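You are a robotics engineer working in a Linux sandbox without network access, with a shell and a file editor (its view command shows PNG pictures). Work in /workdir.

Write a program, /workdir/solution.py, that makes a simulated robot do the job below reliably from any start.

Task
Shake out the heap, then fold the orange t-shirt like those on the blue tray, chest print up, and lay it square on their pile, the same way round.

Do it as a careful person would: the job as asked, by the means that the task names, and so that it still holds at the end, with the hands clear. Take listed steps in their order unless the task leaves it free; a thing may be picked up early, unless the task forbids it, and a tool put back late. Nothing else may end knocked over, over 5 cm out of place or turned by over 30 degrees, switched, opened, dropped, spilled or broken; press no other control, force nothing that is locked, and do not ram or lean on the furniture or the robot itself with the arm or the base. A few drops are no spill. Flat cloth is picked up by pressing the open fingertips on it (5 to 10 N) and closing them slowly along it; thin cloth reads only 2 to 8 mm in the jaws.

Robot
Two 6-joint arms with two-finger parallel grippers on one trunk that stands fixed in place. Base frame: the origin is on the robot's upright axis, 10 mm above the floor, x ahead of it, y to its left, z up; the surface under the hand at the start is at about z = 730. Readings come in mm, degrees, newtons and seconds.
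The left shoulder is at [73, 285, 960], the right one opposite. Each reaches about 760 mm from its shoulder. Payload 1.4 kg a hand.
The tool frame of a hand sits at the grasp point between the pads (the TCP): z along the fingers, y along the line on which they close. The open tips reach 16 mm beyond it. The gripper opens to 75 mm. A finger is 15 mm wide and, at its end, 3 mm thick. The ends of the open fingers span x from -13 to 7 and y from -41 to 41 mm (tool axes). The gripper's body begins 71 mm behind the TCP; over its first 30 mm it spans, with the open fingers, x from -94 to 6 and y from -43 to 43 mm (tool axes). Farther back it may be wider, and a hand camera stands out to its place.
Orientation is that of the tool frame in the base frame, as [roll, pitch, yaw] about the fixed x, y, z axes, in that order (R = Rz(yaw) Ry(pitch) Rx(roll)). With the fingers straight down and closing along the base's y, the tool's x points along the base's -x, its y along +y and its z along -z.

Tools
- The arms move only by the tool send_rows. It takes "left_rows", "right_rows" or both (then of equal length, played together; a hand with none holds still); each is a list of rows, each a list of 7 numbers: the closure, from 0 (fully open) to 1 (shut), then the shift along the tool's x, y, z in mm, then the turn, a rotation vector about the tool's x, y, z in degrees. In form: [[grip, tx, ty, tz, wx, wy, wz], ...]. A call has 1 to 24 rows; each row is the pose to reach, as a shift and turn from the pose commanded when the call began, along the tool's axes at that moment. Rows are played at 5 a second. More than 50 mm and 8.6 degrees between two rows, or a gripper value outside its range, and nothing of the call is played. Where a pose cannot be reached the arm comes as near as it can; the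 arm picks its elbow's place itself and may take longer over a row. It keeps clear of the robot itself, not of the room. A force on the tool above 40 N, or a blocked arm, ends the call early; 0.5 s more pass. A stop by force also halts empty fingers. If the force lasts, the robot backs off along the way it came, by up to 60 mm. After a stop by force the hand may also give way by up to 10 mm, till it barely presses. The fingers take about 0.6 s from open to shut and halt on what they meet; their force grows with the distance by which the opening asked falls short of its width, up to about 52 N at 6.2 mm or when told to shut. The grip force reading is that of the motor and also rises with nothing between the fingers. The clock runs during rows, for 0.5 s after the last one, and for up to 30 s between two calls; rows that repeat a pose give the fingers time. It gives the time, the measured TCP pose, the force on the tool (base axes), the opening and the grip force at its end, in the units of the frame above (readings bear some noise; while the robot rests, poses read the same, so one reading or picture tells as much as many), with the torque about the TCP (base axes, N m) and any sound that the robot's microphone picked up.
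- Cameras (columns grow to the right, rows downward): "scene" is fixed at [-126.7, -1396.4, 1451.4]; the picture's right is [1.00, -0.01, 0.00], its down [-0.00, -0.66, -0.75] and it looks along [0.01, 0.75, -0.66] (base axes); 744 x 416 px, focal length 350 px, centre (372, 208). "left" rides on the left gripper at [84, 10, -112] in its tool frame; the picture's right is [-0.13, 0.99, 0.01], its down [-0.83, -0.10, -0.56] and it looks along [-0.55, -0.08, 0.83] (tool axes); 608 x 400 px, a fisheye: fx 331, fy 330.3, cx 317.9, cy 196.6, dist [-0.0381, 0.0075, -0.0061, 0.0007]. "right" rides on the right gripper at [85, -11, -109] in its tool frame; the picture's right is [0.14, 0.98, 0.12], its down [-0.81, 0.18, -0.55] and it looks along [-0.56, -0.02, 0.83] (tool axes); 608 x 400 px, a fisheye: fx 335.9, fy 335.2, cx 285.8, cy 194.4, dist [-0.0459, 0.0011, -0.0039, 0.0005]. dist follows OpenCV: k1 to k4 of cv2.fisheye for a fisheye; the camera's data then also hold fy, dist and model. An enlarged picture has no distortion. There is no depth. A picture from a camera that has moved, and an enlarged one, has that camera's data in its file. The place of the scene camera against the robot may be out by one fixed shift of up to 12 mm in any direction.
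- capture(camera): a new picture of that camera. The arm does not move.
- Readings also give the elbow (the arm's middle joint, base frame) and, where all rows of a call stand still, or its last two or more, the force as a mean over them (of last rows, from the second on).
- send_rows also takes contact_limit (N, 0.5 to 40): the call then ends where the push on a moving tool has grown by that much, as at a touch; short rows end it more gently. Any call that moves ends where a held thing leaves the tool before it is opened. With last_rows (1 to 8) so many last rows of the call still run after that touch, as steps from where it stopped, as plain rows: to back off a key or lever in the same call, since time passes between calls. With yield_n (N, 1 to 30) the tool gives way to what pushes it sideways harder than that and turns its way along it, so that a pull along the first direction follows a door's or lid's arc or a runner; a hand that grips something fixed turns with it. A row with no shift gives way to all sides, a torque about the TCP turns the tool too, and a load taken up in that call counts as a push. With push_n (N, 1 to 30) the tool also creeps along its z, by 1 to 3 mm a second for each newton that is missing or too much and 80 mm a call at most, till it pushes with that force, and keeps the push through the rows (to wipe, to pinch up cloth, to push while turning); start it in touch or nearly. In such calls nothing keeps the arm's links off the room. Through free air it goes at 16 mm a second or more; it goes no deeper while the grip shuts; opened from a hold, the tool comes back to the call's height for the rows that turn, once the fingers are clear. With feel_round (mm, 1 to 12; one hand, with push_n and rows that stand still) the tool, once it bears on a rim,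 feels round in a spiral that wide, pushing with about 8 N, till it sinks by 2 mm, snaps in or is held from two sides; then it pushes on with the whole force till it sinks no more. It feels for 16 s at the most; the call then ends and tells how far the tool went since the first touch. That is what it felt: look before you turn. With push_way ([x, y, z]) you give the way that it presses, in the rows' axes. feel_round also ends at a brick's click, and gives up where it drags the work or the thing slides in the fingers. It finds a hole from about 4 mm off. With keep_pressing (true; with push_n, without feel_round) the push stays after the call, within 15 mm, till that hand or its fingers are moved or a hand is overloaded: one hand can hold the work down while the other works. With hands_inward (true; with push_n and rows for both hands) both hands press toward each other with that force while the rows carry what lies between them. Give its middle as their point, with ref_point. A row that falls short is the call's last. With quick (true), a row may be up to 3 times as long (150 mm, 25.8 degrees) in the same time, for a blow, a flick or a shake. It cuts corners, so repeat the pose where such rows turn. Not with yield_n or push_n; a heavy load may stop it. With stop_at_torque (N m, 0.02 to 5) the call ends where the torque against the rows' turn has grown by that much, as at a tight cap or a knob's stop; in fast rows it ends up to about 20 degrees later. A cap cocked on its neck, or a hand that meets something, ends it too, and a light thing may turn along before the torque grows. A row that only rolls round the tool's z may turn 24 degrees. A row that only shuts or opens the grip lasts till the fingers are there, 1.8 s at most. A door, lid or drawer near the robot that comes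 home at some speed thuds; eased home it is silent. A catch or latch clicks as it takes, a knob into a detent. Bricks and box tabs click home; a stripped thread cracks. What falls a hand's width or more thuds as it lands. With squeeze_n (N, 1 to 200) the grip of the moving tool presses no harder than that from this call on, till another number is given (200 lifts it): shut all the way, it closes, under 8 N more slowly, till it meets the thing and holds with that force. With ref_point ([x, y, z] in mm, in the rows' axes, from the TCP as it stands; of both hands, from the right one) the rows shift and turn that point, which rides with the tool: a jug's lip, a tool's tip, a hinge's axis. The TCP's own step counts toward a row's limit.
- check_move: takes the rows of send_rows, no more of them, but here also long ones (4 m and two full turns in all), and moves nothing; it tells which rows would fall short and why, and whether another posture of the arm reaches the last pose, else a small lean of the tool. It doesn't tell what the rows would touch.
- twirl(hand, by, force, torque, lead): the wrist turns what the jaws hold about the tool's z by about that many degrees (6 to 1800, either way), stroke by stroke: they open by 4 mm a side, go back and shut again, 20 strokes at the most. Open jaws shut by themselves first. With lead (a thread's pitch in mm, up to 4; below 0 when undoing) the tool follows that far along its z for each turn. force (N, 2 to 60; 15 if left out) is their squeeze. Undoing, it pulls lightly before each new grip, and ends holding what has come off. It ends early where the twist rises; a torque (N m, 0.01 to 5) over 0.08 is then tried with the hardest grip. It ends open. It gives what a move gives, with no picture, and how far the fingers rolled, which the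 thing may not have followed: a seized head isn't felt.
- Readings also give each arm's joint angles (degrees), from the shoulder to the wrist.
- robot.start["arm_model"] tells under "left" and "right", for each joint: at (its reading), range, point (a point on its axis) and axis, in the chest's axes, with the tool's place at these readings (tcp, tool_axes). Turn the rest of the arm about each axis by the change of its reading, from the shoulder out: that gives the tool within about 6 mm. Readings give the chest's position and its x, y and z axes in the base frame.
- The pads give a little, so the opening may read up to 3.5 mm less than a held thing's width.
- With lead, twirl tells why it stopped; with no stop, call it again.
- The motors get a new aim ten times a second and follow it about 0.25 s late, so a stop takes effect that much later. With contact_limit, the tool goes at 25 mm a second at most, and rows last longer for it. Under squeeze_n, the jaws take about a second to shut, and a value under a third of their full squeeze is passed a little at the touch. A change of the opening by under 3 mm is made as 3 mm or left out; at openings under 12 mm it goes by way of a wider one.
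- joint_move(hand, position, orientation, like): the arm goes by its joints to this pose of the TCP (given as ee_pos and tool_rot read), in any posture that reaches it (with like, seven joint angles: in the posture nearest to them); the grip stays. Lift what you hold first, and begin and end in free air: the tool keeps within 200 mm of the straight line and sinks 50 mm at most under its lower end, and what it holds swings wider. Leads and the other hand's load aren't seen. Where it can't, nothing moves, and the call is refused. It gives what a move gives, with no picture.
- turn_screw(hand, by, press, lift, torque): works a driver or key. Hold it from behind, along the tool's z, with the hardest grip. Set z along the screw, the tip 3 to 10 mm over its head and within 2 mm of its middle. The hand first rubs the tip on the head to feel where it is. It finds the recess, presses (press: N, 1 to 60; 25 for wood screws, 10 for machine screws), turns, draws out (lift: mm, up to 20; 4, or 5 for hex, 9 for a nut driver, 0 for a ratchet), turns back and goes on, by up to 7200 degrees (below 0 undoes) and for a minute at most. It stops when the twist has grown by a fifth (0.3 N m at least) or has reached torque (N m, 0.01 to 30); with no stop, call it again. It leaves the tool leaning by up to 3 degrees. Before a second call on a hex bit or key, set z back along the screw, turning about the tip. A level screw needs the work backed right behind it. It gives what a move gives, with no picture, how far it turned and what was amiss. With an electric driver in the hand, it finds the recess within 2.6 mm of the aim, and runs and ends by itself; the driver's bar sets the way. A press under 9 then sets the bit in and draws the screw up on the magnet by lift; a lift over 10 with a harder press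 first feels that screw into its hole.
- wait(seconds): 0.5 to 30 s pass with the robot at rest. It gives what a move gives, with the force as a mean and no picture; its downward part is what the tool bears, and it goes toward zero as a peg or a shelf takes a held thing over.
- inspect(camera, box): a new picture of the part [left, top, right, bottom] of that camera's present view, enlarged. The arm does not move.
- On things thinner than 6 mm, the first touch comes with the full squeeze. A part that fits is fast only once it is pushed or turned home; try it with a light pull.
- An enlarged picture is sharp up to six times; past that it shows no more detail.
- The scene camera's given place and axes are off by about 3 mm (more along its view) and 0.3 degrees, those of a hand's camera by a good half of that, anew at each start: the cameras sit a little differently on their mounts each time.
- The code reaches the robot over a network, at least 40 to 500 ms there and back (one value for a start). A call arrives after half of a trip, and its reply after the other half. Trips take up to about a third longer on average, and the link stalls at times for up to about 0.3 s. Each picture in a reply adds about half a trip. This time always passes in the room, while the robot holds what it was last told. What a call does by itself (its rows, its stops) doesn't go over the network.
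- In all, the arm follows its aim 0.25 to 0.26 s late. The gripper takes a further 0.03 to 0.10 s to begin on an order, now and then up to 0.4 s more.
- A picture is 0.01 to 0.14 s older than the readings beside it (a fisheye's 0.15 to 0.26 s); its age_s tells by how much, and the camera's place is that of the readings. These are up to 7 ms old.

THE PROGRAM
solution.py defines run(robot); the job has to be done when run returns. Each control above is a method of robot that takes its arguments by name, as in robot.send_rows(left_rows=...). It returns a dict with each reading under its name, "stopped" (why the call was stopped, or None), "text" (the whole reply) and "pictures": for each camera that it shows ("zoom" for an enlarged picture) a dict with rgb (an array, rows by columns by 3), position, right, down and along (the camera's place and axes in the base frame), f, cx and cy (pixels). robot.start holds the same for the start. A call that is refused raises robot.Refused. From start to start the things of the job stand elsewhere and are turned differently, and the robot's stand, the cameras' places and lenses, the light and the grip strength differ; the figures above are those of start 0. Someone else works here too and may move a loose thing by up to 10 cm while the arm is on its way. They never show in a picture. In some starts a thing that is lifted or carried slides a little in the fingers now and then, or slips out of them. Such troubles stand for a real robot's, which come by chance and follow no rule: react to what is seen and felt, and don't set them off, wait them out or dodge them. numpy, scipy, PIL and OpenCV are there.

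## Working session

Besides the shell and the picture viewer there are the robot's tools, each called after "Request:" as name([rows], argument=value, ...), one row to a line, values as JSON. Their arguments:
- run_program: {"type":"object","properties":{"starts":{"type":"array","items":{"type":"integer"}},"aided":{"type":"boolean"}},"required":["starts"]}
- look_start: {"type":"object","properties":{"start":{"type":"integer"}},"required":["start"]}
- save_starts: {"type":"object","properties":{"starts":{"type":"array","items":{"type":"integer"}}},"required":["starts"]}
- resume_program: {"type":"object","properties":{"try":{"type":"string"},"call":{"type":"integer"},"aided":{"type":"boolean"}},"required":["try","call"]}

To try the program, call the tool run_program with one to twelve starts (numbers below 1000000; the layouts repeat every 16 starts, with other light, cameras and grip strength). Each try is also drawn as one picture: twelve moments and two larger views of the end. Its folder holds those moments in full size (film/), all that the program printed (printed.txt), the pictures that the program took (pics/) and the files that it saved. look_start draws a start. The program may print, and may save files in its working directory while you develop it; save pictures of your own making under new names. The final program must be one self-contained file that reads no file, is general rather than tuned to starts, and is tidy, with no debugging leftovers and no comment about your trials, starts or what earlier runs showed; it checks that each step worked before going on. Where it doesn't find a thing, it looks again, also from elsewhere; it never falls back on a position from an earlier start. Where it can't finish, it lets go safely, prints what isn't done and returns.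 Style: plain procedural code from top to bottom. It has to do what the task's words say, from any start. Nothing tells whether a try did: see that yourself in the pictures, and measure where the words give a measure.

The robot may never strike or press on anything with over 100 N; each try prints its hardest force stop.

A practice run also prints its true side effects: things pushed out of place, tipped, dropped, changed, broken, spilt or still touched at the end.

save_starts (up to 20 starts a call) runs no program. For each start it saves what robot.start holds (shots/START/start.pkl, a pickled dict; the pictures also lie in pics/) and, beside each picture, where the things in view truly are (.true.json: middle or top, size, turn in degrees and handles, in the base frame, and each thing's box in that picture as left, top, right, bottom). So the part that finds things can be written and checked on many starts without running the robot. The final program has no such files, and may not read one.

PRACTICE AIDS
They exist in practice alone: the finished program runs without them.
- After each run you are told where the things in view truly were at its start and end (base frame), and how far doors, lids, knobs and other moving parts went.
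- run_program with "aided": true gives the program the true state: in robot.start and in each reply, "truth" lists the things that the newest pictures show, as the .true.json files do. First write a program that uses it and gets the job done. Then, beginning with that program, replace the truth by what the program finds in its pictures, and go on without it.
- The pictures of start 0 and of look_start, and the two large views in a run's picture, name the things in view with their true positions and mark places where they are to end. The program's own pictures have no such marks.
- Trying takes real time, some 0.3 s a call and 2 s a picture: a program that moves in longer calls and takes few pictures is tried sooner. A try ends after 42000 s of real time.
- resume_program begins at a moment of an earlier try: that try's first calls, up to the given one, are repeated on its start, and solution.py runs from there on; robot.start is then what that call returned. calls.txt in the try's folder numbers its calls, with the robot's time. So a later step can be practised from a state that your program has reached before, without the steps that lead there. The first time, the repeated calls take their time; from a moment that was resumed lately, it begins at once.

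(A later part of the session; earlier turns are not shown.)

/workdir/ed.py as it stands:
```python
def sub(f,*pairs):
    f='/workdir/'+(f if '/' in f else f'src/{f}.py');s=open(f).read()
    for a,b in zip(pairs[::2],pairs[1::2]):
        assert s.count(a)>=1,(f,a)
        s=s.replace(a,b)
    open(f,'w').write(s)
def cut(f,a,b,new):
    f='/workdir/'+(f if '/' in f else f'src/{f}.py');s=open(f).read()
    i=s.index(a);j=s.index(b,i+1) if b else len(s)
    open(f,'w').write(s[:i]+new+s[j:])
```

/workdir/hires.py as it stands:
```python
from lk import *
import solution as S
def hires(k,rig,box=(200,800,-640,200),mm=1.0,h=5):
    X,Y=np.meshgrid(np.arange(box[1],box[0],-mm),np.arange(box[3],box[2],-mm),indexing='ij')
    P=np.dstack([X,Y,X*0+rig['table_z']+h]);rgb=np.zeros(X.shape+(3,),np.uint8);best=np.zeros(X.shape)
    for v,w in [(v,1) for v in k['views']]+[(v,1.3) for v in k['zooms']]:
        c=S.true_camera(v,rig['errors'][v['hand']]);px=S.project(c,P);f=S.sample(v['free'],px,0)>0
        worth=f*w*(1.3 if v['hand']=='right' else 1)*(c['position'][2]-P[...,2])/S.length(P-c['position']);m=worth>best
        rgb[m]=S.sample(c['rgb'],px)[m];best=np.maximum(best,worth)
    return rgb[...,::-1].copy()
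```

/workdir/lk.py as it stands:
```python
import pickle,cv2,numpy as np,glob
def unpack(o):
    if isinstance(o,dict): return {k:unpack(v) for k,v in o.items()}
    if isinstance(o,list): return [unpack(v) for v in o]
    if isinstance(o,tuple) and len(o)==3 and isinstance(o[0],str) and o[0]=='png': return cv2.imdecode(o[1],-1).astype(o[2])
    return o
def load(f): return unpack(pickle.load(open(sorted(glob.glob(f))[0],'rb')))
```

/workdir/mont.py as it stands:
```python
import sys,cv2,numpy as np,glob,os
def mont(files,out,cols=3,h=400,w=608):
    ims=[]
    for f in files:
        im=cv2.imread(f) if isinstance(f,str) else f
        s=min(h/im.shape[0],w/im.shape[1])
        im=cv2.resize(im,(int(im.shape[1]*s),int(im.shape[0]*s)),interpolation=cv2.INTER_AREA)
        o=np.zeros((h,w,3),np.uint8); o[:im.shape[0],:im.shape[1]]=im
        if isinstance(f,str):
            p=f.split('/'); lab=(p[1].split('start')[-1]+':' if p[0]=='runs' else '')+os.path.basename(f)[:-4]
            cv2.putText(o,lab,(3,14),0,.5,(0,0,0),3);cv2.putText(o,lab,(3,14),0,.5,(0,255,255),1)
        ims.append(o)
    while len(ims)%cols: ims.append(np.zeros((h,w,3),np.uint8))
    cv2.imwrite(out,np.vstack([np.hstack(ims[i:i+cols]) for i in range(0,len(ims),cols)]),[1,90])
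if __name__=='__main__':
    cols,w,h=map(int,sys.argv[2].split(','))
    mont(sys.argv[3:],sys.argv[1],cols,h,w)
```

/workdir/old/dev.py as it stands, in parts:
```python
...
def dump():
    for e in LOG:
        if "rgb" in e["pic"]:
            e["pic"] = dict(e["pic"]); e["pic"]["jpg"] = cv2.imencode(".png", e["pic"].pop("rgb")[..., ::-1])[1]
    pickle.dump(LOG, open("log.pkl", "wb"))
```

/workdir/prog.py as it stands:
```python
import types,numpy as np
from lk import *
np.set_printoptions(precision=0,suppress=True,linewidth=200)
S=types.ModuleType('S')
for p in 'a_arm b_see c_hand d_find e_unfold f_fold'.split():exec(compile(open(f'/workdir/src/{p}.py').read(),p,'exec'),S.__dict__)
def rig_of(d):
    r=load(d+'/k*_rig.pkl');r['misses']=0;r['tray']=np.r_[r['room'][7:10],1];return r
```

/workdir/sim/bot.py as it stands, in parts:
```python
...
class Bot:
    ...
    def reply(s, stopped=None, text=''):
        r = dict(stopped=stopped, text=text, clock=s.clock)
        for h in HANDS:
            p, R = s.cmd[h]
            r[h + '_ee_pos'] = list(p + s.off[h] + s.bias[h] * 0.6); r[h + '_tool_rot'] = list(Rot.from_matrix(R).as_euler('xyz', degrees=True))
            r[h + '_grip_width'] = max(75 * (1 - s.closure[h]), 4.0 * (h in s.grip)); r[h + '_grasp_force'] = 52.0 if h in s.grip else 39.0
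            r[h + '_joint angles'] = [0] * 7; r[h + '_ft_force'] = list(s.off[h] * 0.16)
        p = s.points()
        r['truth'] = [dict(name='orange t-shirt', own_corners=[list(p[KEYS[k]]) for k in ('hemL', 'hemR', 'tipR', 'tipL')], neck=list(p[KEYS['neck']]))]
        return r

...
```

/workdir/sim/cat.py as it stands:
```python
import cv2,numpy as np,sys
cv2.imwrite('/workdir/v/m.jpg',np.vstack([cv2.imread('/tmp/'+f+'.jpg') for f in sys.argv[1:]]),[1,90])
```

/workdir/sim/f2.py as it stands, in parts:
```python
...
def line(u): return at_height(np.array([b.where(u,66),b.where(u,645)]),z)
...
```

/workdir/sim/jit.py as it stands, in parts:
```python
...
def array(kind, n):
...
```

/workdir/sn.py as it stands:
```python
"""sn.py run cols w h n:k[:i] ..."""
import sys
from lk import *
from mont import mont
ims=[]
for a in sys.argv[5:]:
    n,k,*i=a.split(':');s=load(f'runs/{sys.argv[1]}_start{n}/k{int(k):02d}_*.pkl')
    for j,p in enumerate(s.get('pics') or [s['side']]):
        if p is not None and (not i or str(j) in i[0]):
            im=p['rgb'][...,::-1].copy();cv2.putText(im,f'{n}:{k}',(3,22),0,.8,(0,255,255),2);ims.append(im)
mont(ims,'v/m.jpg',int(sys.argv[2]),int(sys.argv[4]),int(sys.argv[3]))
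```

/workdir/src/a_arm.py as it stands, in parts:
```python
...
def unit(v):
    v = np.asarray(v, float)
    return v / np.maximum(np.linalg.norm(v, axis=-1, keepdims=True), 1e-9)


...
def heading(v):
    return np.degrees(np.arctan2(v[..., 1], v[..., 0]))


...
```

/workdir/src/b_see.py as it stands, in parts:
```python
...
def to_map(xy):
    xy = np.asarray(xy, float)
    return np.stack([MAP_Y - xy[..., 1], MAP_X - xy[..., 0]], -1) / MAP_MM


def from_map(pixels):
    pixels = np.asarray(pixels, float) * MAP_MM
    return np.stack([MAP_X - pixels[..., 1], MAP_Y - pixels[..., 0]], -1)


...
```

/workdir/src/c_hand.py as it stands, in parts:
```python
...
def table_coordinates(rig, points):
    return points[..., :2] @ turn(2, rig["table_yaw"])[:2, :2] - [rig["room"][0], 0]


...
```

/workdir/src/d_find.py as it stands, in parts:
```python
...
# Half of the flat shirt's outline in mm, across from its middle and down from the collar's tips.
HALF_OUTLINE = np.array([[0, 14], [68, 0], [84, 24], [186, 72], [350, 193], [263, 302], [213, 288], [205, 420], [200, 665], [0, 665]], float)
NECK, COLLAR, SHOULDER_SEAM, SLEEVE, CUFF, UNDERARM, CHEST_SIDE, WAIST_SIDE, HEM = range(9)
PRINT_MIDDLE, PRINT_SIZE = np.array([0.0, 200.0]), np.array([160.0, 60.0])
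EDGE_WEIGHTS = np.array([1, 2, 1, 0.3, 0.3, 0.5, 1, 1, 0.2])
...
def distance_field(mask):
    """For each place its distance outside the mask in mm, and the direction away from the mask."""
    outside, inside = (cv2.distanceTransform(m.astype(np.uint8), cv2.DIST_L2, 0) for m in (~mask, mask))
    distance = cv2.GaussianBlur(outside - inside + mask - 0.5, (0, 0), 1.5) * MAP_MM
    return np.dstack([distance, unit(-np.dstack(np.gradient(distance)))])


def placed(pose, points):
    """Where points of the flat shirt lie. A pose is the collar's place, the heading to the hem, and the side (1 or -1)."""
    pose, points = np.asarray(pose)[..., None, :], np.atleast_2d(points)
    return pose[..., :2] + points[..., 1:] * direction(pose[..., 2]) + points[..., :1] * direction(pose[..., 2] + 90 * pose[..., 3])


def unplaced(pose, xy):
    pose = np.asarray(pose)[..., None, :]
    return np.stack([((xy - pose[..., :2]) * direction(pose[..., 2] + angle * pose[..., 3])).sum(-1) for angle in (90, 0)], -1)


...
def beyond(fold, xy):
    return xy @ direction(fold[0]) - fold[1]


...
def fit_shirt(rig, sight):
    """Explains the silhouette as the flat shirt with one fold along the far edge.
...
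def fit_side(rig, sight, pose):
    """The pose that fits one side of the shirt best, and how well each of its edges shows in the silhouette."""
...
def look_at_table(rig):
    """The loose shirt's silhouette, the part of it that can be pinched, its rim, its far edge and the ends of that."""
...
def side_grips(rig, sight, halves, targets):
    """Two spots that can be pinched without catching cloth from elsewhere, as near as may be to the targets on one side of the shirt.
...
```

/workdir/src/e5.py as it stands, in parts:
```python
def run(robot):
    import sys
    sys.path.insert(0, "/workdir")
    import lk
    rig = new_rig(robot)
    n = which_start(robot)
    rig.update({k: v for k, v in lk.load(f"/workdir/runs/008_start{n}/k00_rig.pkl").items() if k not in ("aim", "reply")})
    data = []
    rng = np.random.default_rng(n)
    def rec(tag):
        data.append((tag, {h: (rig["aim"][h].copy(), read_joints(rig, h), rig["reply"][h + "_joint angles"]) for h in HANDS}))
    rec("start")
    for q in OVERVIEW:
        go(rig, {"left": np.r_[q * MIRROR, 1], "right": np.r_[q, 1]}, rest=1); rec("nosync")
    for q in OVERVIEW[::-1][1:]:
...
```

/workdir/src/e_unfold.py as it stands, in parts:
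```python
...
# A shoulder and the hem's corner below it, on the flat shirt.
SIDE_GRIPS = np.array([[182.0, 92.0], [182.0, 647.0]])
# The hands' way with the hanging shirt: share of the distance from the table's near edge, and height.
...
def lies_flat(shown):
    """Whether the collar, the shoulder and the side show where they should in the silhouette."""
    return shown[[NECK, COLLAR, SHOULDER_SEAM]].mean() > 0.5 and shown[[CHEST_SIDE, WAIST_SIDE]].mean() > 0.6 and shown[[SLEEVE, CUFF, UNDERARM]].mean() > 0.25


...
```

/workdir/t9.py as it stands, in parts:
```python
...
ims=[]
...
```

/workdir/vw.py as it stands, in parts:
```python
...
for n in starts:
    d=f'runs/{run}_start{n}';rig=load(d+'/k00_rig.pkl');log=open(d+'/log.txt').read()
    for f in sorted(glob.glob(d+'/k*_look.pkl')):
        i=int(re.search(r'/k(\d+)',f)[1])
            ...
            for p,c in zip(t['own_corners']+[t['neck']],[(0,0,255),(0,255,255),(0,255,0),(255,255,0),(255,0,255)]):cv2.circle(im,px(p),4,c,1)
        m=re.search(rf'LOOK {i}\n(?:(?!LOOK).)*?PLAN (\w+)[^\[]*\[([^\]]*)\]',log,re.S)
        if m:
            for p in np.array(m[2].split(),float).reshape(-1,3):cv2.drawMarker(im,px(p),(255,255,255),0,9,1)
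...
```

View /workdir/v/m.jpg

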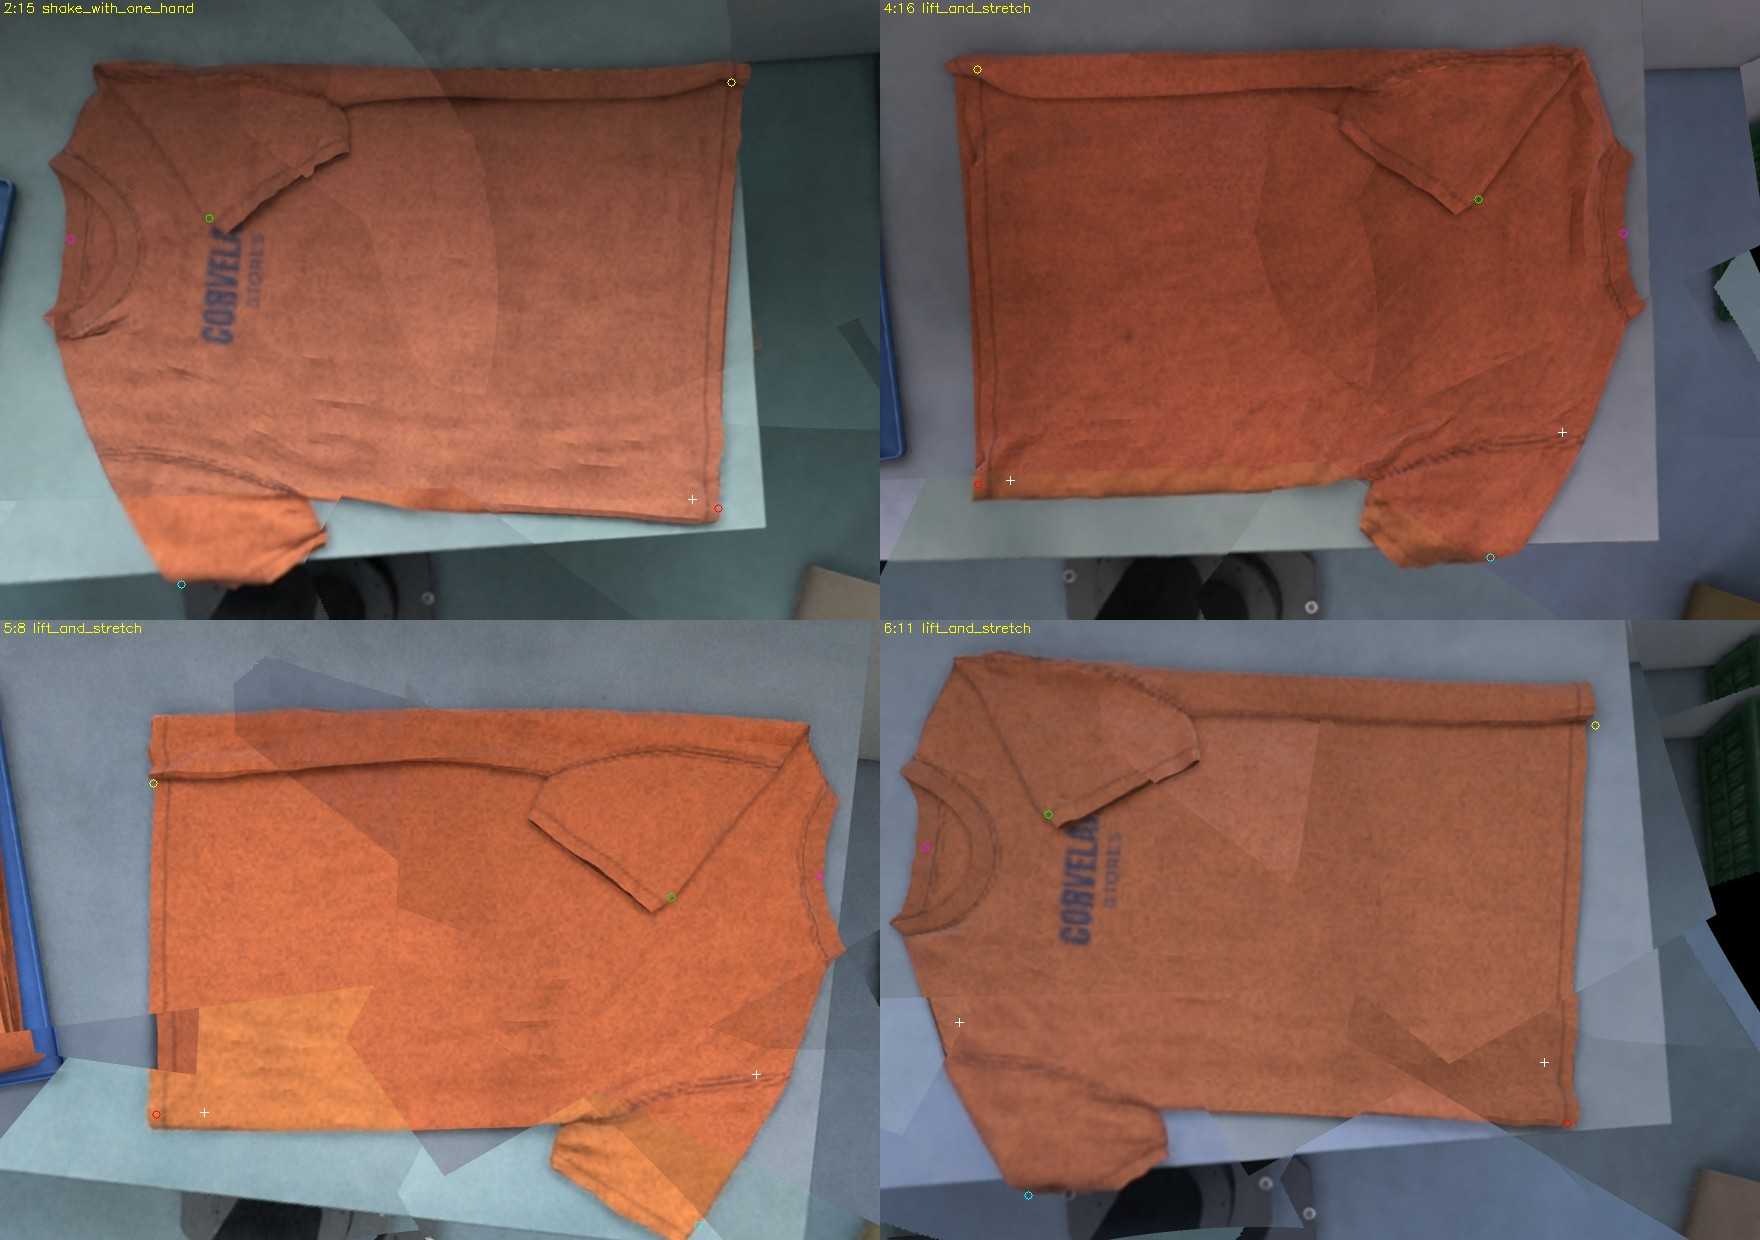

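```bash
cd /workdir && export OMP_NUM_THREADS=1; cat > cache.py <<'EOF'
"""cache.py run: sights of all looks of a real run -> v/sights_RUN.pkl"""
from prog import *
import sys,re
out={}
for d in sorted(glob.glob(f'runs/{sys.argv[1]}_start*')):
    rig=load(d+'/k00_rig.pkl');rig['misses']=0;n=int(d.split('start')[1]);log=open(d+'/log.txt').read()
    for f in sorted(glob.glob(d+'/k*_look.pkl')):
        i=int(re.search(r'/k(\d+)',f)[1]);k=load(f);rig['tray']=k['tray'];S.look=lambda r:k['views']
        try:s=S.look_at_table(rig)
        except S.Trouble:continue
        del s['views'],s['field'];before=re.findall(r'PLAN (\w+)',log[:log.index(f'LOOK {i}\n')])
        out[n,i]=dict(s,rig=dict(rig),truth=k['truth'].get('orange t-shirt'),before=before[-1] if before else '')
pickle.dump(out,open(f'v/sights_{sys.argv[1]}.pkl','wb'))
EOF
time python3 cache.py 012; cat > tq.py <<'EOF'
from prog import *
D=pickle.load(open('v/sights_012.pkl','rb'))
im=np.zeros((660*2,780*2,3),np.uint8)
for key in [(2,13),(2,14),(2,15),(4,8),(4,9),(4,10),(4,11),(4,12),(4,16),(4,17),(4,18),(5,7),(5,8),(5,9),(5,10),(5,11),(5,12),(6,11),(6,12),(6,15),(6,16),(6,17)]:
    s=D[key];t=s['truth'];c=np.array(t['own_corners'])[:,:2];neck=np.array(t['neck'][:2]);h=c[np.argmin(c[:2,0])]
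    rim=S.from_map(max(cv2.findContours(s['shirt'].astype(np.uint8),0,1)[0],key=len)[:,0])
    sg=np.sign(h[1]-neck[1]);m=(np.abs(rim[:,1]-(h[1]-sg*190))<150)&(rim[:,0]<h[0]+80);a=np.polyfit(rim[m,1],rim[m,0],1);ax=S.unit([a[0],1])*sg
    pose=np.r_[neck,S.heading(ax),sg];uv=S.unplaced(pose,rim);side=np.median(uv[m,0]);hem=np.median(uv[(uv[:,1]>600)&(uv[:,0]>side-100)&(uv[:,0]<side-20),1])
    print(key,round(side),round(hem),end='; ')
    uv+=[240-side,685-hem];ok=S.table_coordinates(s['rig'],rim)[:,0]>3
    for p in uv[ok]:cv2.circle(im,(int(2*(p[1]+40)),int(2*(p[0]+260))),0,(255,255,255) if sg>0 else (0,255,255))
for v in range(0,720,50):cv2.line(im,(2*(v+40),0),(2*(v+40),1320),(70,70,0));cv2.putText(im,str(v),(2*(v+40),20),0,.7,(0,255,0))
for u in range(-250,400,50):cv2.line(im,(0,2*(u+260)),(1560,2*(u+260)),(70,70,0));cv2.putText(im,str(u),(0,2*(u+260)),0,.7,(0,255,0))
cv2.imwrite('v/m.jpg',cv2.resize(im,None,fx=.7,fy=.7,interpolation=3))
EOF
python3 tq.py
```

```text
(2, 13) 158 651; (2, 14) 255 659; (2, 15) 251 656; (4, 8) 235 650; (4, 9) 268 650; (4, 10) 240 664; (4, 11) 263 653; (4, 12) 247 662; (4, 16) 242 648; (4, 17) 258 657; (4, 18) 242 660; (5, 7) 243 661; (5, 8) 244 662; (5, 9) 255 657; (5, 10) 235 662; (5, 11) 230 659; (5, 12) 245 654; (6, 11) 243 653; (6, 12) 239 655; (6, 15) 245 648; (6, 16) 258 655; (6, 17) 224 666; 
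real	1m0.565s
user	0m56.872s
sys	0m2.993s
```

View /workdir/v/m.jpg

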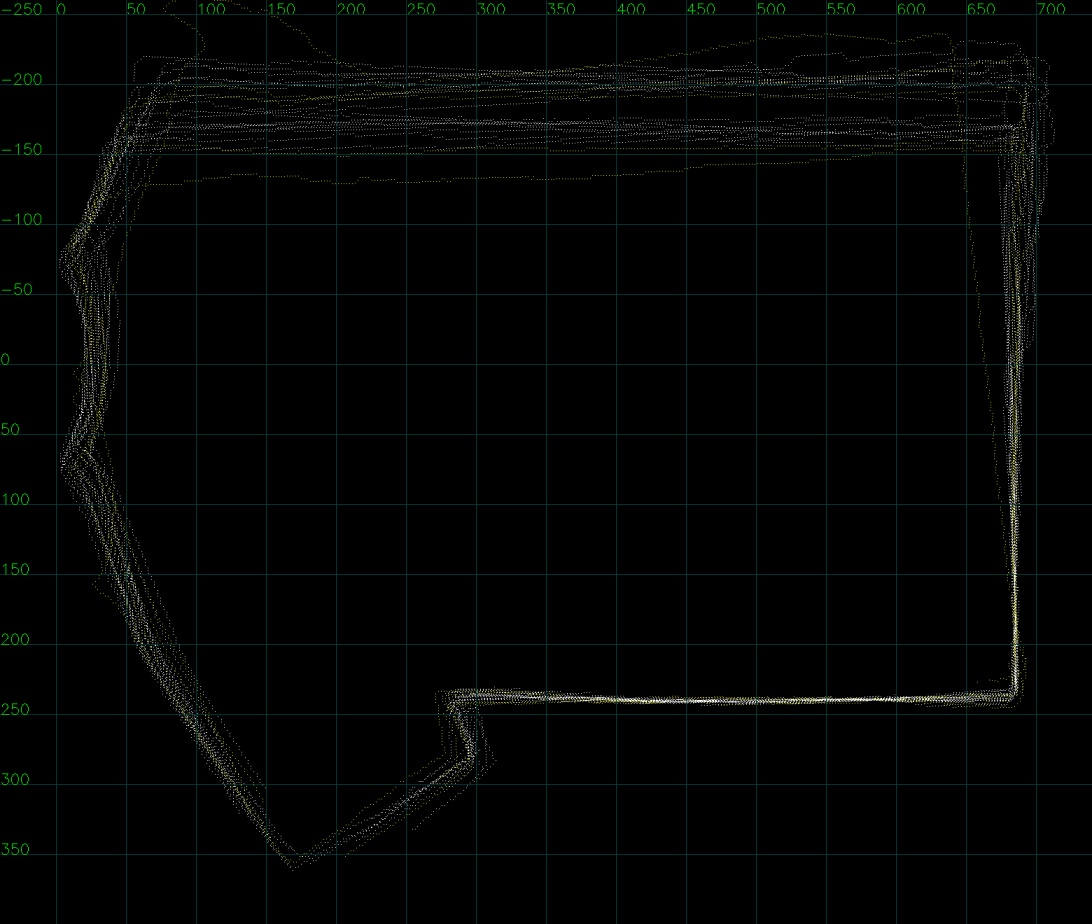

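```bash
cd /workdir && export OMP_NUM_THREADS=1; cat > /tmp/e.py <<'EOF'
from ed import *
sub('d_find','[[0, 14], [68, 0], [84, 24], [186, 72], [350, 193], [263, 302], [213, 288], [205, 420], [200, 665], [0, 665]]','[[0, 19], [73, 0], [95, 19], [207, 60], [362, 165], [287, 292], [242, 277], [243, 420], [243, 680], [0, 680]]',
'np.array([0.0, 200.0]), np.array([160.0, 60.0])','np.array([0.0, 193.0]), np.array([180.0, 62.0])')
sub('e_unfold','[[182.0, 92.0], [182.0, 647.0]]','[[200.0, 80.0], [205.0, 658.0]]')
EOF
PYTHONPATH=/workdir python3 /tmp/e.py; cat t9.py | head -20; cat > fits.py <<'EOF'
"""fits.py part: fit all two-hand lays (half of them per part) -> v/fits_PART.pkl"""
from prog import *
import sys,time
D=pickle.load(open('v/sights_012.pkl','rb'));out={}
for key in [k for k in D if D[k]['before']=='shake_with_both_hands'][int(sys.argv[1])::2]:
    s=D[key];s['field']=S.distance_field(s['shirt']);out[key]=S.fit_shirt(s['rig'],s)
pickle.dump(out,open(f'v/fits_{sys.argv[1]}.pkl','wb'))
EOF
time (python3 fits.py 0 & python3 fits.py 1; wait); cat > tq.py <<'EOF'
from prog import *
from mont import mont
D=pickle.load(open('v/sights_012.pkl','rb'));F={**pickle.load(open('v/fits_0.pkl','rb')),**pickle.load(open('v/fits_1.pkl','rb'))};ims=[]
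px=lambda p:np.round(S.to_map(p)).astype(np.int32)
for key in sorted(F):
    s=D[key];rig=s['rig'];s['field']=S.distance_field(s['shirt']);halves,share=F[key]
    off,spots,places,pose=S.side_grips(rig,s,halves,S.SIDE_GRIPS);p2,shown=S.fit_side(rig,s,pose)
    if share>.85 and off<20 and S.lies_flat(shown):print(key,round(share,2),(shown*100).round());continue
    im=s['rgb'][...,::-1].copy()
    for h,c in zip(halves,[(255,255,255),(255,200,0)]):
        for p in S.placed(h,np.vstack([S.SAMPLES,S.SAMPLES*[-1,1]])):
            if S.beyond(s['fold'],p)<10:cv2.circle(im,px(p),1,c,-1)
    t=s['truth']
    for p,c in zip(t['own_corners']+[t['neck']],[(0,0,255),(0,255,255),(0,255,0),(255,255,0),(255,0,255)]):cv2.circle(im,px(p),6,c,2)
    for p in spots:cv2.drawMarker(im,px(p),(0,0,0),0,14,2)
    im=im[130:470,230:700];cv2.putText(im,f'{key} {share:.2f} {off:.0f}',(3,20),0,.7,(0,255,255),2);ims.append(im)
mont(ims,'v/m.jpg',7,195,270)
EOF
python3 tq.py
```

```text
from prog import *
import time
from mont import mont
ims=[]
for name,rig,s,t in pickle.load(open('v/lays.pkl','rb')):
    t0=time.time();H,share=S.fit_shirt(rig,s);pr=S.to_map(s['print']).astype(int)
    im=s['rgb'][...,::-1].copy();im[pr[:,1],pr[:,0]]=255
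    for h in H:
        p=S.placed(h,np.vstack([S.SAMPLES,S.SAMPLES*[-1,1]]))
        for q in p[S.beyond(s['fold'],p)<10]:cv2.circle(im,S.to_map(q).astype(int),1,(0,255,0),-1)
    im=im[130:480,240:700].copy();cv2.putText(im,f'{name} {share:.2f} {len(pr)} {time.time()-t0:.1f}s',(3,18),0,.7,(0,255,255),2);ims.append(im)
mont(ims,'v/m.jpg',6,228,300)
(2, 14) 0.98 [69. 99. 94. 92. 89. 25. 98. 96. 90.]
(2, 15) 0.99 [ 89.  99. 100.  89.  68.  71.  99.  98.  91.]
(4, 8) 0.98 [ 72.  60. 100.  80.  60.  75.  99.  96.  96.]
(4, 9) 1.0 [ 83.  79.  98.  78.  62. 100.  99.  97.  90.]
(4, 10) 1.0 [ 99.  99.  99.  84.  76. 100.  99. 100.  99.]
(4, 11) 1.0 [ 83.  88.  99.  76.  64. 100. 100.  96.  98.]
(4, 12) 1.0 [ 99.  99. 100.  87.  80.  92.  99.  99.  96.]
(4, 13) 0.93 [86. 92. 99. 84. 62. 78. 97. 97. 91.]
(4, 16) 1.0 [ 99. 100.  99.  86.  62.  99.  96.  94.  52.]
(4, 17) 1.0 [ 98.  96. 100.  83.  66.  90.  94.  97.  91.]
(4, 18) 1.0 [ 99.  99. 100.  91.  85.  86.  92.  98.  97.]
(5, 7) 1.0 [ 76.  60.  99.  84.  67.  98.  99. 100.  98.]
(5, 8) 1.0 [ 94.  80. 100.  97.  99.  88.  94. 100.  97.]
(5, 9) 0.99 [76. 80. 99. 90. 77. 70. 87. 98. 98.]
(5, 10) 1.0 [ 99. 100. 100.  97.  96.  73.  93. 100.  99.]
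(5, 11) 0.97 [71. 60. 96. 92. 70. 52. 82. 99. 99.]
(5, 12) 1.0 [100. 100. 100.  99.  96.  63.  92.  99.  98.]
(5, 13) 0.93 [66. 60. 97. 94. 56. 50. 83. 96. 96.]
(6, 10) 0.94 [ 91.  99. 100.  71.  60.  45. 100.  99.  83.]
(6, 11) 0.95 [ 80.  99. 100.  85.  61.  58. 100.  98.  97.]
(6, 12) 0.99 [ 78.  99.  99.  96.  90. 100.  99.  99.  98.]
(6, 15) 0.97 [ 93.  96. 100.  80.  58.  16. 100.  96.  74.]
(6, 16) 1.0 [ 83.  90. 100.  74.  63.  99. 100.  98.  92.]
(6, 17) 1.0 [ 91. 100. 100.  92.  85.  98.  95. 100.  98.]
real	0m19.641s
user	0m35.431s
sys	0m1.779s
```

View /workdir/v/m.jpg

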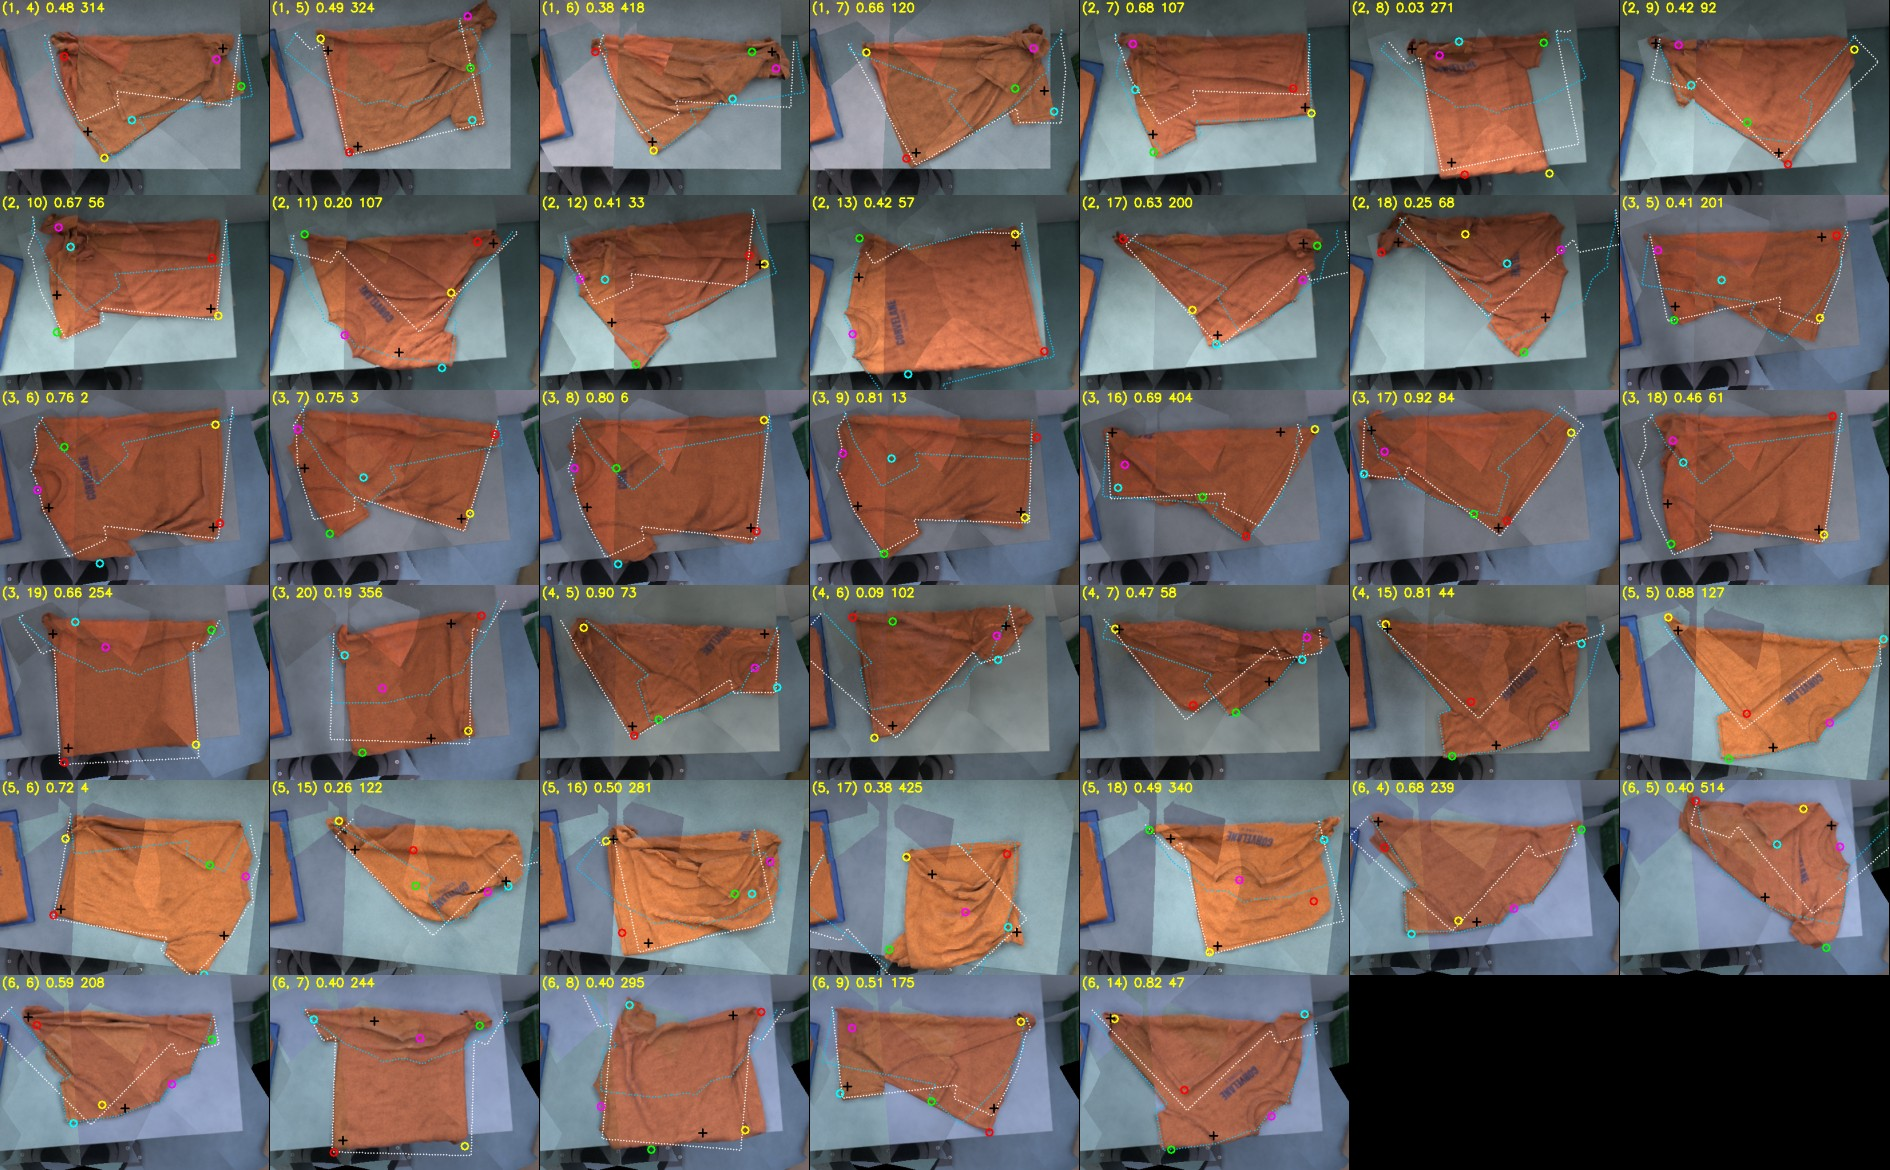

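```bash
cd /workdir && export OMP_NUM_THREADS=1; BOX="(200,800,-620,220)" python3 vw.py 012 3 3 1.4 9 11 12; cp v/m.jpg /tmp/a.jpg; python3 sn.py 012 3 600 400 3:10; cp v/m.jpg /tmp/b.jpg; python3 sim/cat.py a b; awk '/LOOK 9/,/LOOK 14/' runs/012_start3/log.txt | grep -v "g0.0/\|TRAY" | sed -E 's/ +/ /g' | cut -c1-270; sed -n '1,4p;30,36p' runs/012_start3/calls.txt; wc -l runs/012_start3/calls.txt
```

```text
LOOK 9
FAR [613.9 165.7 266.4 -1. ] [69. 99. 96. 96. 93. 74. 96. 80. 82.] [145.9 160.5] 5.2785019812489224 0
PLAN fold_near_side 18 9.0 17 44 [ 285.1 -10.3 730.1 377.5 -467.2 730.1] [-93.7 3.2 0. 86.2 -1.2 0. ] [ 657.6 -33.8 754.4 549.9 -483.1 751.4] [-97.6 25.7 37.8 87.9 -4.5 -0.2]
[314.6 +7.1 w5/2548] send_rows n16 Q l: [294.7 -12.5 921. ] F[-0.1 0.9 1.5] g43.4/0.0 r: [ 391.5 -467.5 913.7] F[0.1 0.6 0.4] g44.2/0.0
[322.2 +7.6 w134/2682] send_rows n11 Q l: [288.9 -6.5 749.7] F[-0.4 0.6 7.1] g2.3/54.0 r: [ 386.2 -464.1 745.1] F[0.4 0.8 8.6] g4.7/9.8
[324.8 +2.6 w38/2720] send_rows n9 Q l: [650.7 -24.8 769.2] F[ 7.7 -3.8 -1.6] g2.3/53.8 r: [ 550.6 -480.6 764.6] F[ 6.6 -2.7 -0.7] g4.4/8.4
SNAP 10 fold_near_side [ 657.6 -33. 757.6 549.5 -483.6 751.4]
[327.2 +2.4 w27/2755] send_rows n7 Q l: [626. -11.8 937.8] F[ 4.7 -2.9 0.5] g36.4/0.0 r: [ 541.2 -475.4 934.6] F[ 7.1 -0.9 3. ] g36.4/0.1
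STATE strip 266.38967832414386 None
LOOK 11
NEAT [616.2 159.4 268.7 1. ] 674 252 1.029 [-119. -124. -129. -136. -137. -138. -137. -132. -126. -117. -120. -123. -124. -127. -128. 129. 126. 129. 130. 133. 132. 135. 130. 131. 125. 124. 121. 124. 123. 126.]
STRICT True
PLAN pull_nearer 15 10.0 0 44 [ 516. 76.6 731.1 497.6 -472. 731.1] [-91.4 4.5 0. -91.3 0.8 0. ] [ 287.2 21.1 744.1 342.8 -529. 744.1] [-91.3 1.4 0.4 -91.3 0.4 0.4]
[343.9 +6.0 w4/2781] send_rows n15 Q l: [507.9 85.2 918. ] F[-6.7 3.9 -2.1] g44.2/0.1 r: [ 498.9 -467.5 913.2] F[ 1. -0.5 1.2] g43.7/0.0
[351.6 +7.7 w149/2929] send_rows n11 Q l: [520.1 77.5 750.3] F[-1.3 1.4 6.9] g4.2/54.0 r: [ 502.3 -472.6 750. ] F[-0.2 0. 8.9] g6.0/19.6
[354.8 +3.2 w54/2983] send_rows n13 Q l: [294.6 17. 928.3] F[-0.4 1.4 -0.9] g36.1/0.0 r: [ 358. -532.6 925.9] F[ 1. -0.8 -0.8] g35.9/0.2
STATE strip 266.38967832414386 None
LOOK 12
NEAT [369.3 109.8 277.4 1. ] 670 260 1.015 [-117. -125. -132. -137. -140. -140. -138. -130. -132. -126. -127. -130. -127. -126. -122. 131. 134. 132. 131. 132. 130. 131. 131. 130. 129. 131. 130. 128. 126. 127.]
STRICT True
PLAN fold_in_half 26 -1.0 4 75 [284.9 36.3 731.1 483.3 62. 731.1] [-164.8 5.9 -0. 12.9 27.9 0.1] [ 311.2 -166.8 759.1 509.6 -141.1 759.1] [-174.9 -12.1 -5.4 4.9 6. 44.5]
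[377.1 +2.4 w2/3014] send_rows n9 Q l: [296.5 31.4 919.1] F[-0.4 -1.3 0.9] g48.4/0.0 r: [473.5 38.6 909.1] F[5.9 4.8 1.8] g48.4/0.1
[384.8 +7.7 w135/3148] send_rows n11 Q l: [287.8 39.5 749.9] F[-0.6 0.5 6.6] g5.2/11.1 r: [487.9 44.5 749.4] F[-1.7 -1.8 8.8] g2.1/12.2
[387.2 +2.4 w40/3188] send_rows n9 Q l: [ 252.2 241.9 1019.7] F[ 0.1 -0.6 -0.2] g4.7/10.2 r: [ 463.7 244.7 1011. ] F[-4.9 -4.4 -1.4] g1.8/10.6
SNAP 13 fold_in_half [ 259.4 240.4 1009. 455.1 268.5 1009.6]
[389.5 +2.3 w33/3229] send_rows n8 Q l: [ 305.6 -102. 865.9] F[-2.2 6.8 -0.3] g4.9/10.1 r: [ 513.7 -117.5 833.8] F[-7.2 -0.3 0.3] g1.8/10.6
 TEXT left hand out of reach, approached as far as the arm can: row 6 (row 6: the arm would meet the other arm; short by 29.0 mm and 1.0 degrees)
TROUBLE a move ended early (it fell short)
[392.3 +2.8 w20/3275] send_rows n2 l: [ 305.4 -101.3 866.4] F[-1. 0.4 -1. ] g33.8/0.1 r: [ 514. -118.1 833.6] F[-0.8 0.2 -0.2] g1.8/10.4
[393.6 +1.3 w20/3295] send_rows n3 Q l: [ 307.6 -105.8 1020.5] F[-1.2 5. -2.9] g33.8/0.0 r: [ 531. -116.9 993.8] F[-2.5 0.1 -2.8] g1.8/10.2
PLAN let_go_safely 18 6.0 4 0 [ 434. -257.7 1370.1] [ 7.4 81.8 -0. ] [ 553.3 -145.1 820.1] [15.9 21. -0.1]
[402.0 +4.0 w58/3399] send_rows n17 Q r: [ 543.4 -156.1 1000. ] F[-6.6 -1.8 -3.9] g35.9/0.0
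STATE heap 266.38967832414386 None
LOOK 14
1 0.8 s joint_move
2 1.6 s joint_move
3 3.0 s send_rows
4 3.1 s capture
30 21.0 s send_rows
31 21.1 s capture
32 21.3 s capture
33 29.9 s send_rows
34 30.0 s capture
35 30.2 s capture
36 30.3 s inspect
504 runs/012_start3/calls.txt
```

View /workdir/v/m.jpg

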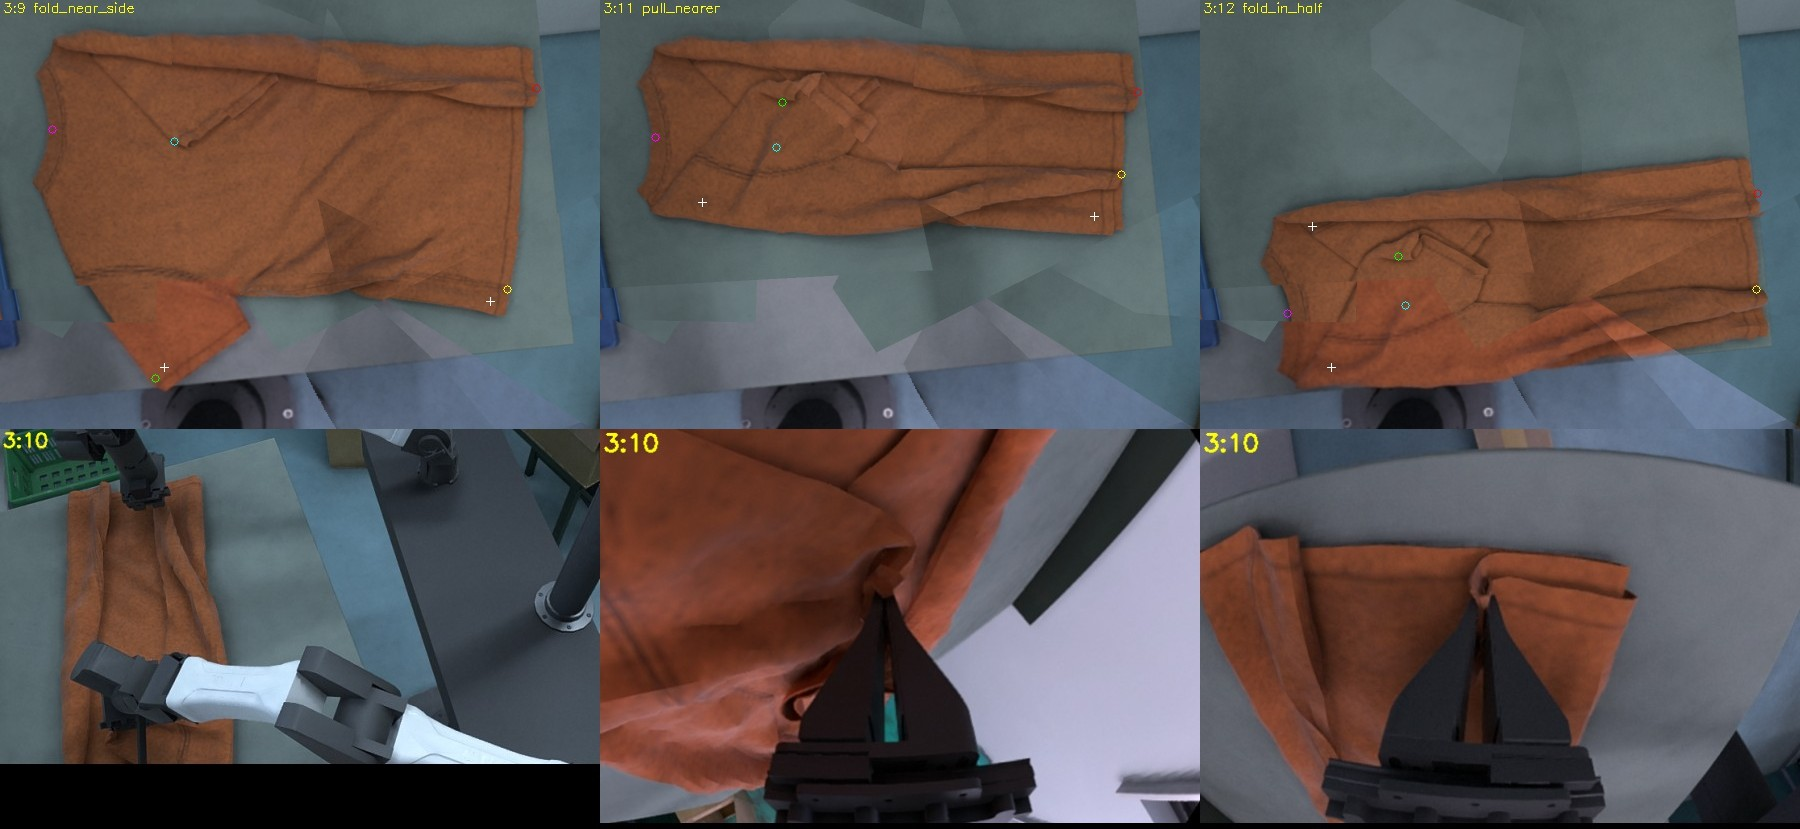

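```bash
cd /workdir && export OMP_NUM_THREADS=1; python3 sn.py 012 3 600 400 3:13; grep -h "send_rows n11 Q" runs/012_start*/log.txt | grep -o "g[0-9.]*/[0-9.]*" | awk -F'[g/]' '$2<20&&$2>0{printf "%s/%d ",$2,$3}'; echo; sed -n 1,200p sim/cloth.py | grep -n "OUTLINE\|env(" | cut -c1-240
```

```text
4.6/53 7.3/28 8.4/51 3.1/53 5.7/53 3.6/52 4.0/52 3.8/7 7.8/24 4.4/10 3.1/22 5.1/55 8.3/10 5.3/14 8.5/53 4.2/15 6.4/23 4.4/11 4.2/55 3.5/54 6.4/5 4.9/8 8.5/41 3.2/44 3.9/15 4.2/54 4.4/18 6.1/11 3.2/55 3.6/13 3.2/54 3.5/55 3.6/14 3.9/13 3.6/16 6.2/37 6.4/30 7.2/7 3.6/55 1.8/54 6.2/13 3.4/5 4.7/53 3.6/13 3.6/18 2.9/54 4.7/7 4.2/7 3.9/16 4.7/6 3.4/54 2.3/54 4.7/9 4.2/54 6.0/19 5.2/11 2.1/12 4.4/13 3.9/54 4.7/5 5.2/13 2.9/46 6.2/14 3.6/11 3.6/54 3.6/54 5.2/37 3.9/18 3.4/49 5.6/11 3.4/9 4.7/13 5.6/11 3.4/8 5.9/8 3.1/10 3.7/14 4.3/6 3.7/17 4.3/20 4.3/11 5.0/7 4.0/12 4.7/6 3.4/55 3.7/54 3.1/52 4.3/7 4.7/54 5.3/10 4.3/8 2.8/55 3.4/18 3.7/16 4.0/11 4.0/20 4.6/54 4.6/8 4.1/6 4.6/15 4.3/8 3.6/16 3.1/47 3.4/20 5.0/14 3.8/13 4.8/8 3.6/16 4.1/10 3.1/55 4.3/6 3.8/13 5.0/35 3.1/54 4.1/55 4.1/14 2.9/54 3.4/54 2.9/6 7.0/11 4.3/19 2.4/15 3.8/13 4.1/11 5.5/36 8.0/24 4.5/17 4.5/8 1.0/58 4.9/6 4.5/57 3.1/58 4.2/10 5.2/15 3.8/14 4.5/10 3.5/58 4.5/11 2.8/57 3.1/58 3.1/57 4.5/7 4.2/11 3.1/58 5.2/6 7.7/34 4.2/58 5.2/11 3.1/58 4.2/57 3.1/57 3.5/23 3.5/15 
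5:STEP, DT, SUB, THICK = env('STEP', 20), env('DT', 0.0005), int(env('SUB', 4)), env('THICK', 3.5)
6:MARG, REC, EXC, VM, HOR = env('MARG', 1.2), env('REC', .3), env('EXC', .1), env('VM', 1), env('HOR', 1)
85:def material(bend=env('BEND', 17), drag=env('DRAG', 0.6), damp=env('DAMP', 0.3), mu=env('MU', 0.45)):
88:    PAR[0], PAR[1], PAR[2], PAR[4] = drag * 1e-3, damp, mu, env('SQUASH', 0.01)
```

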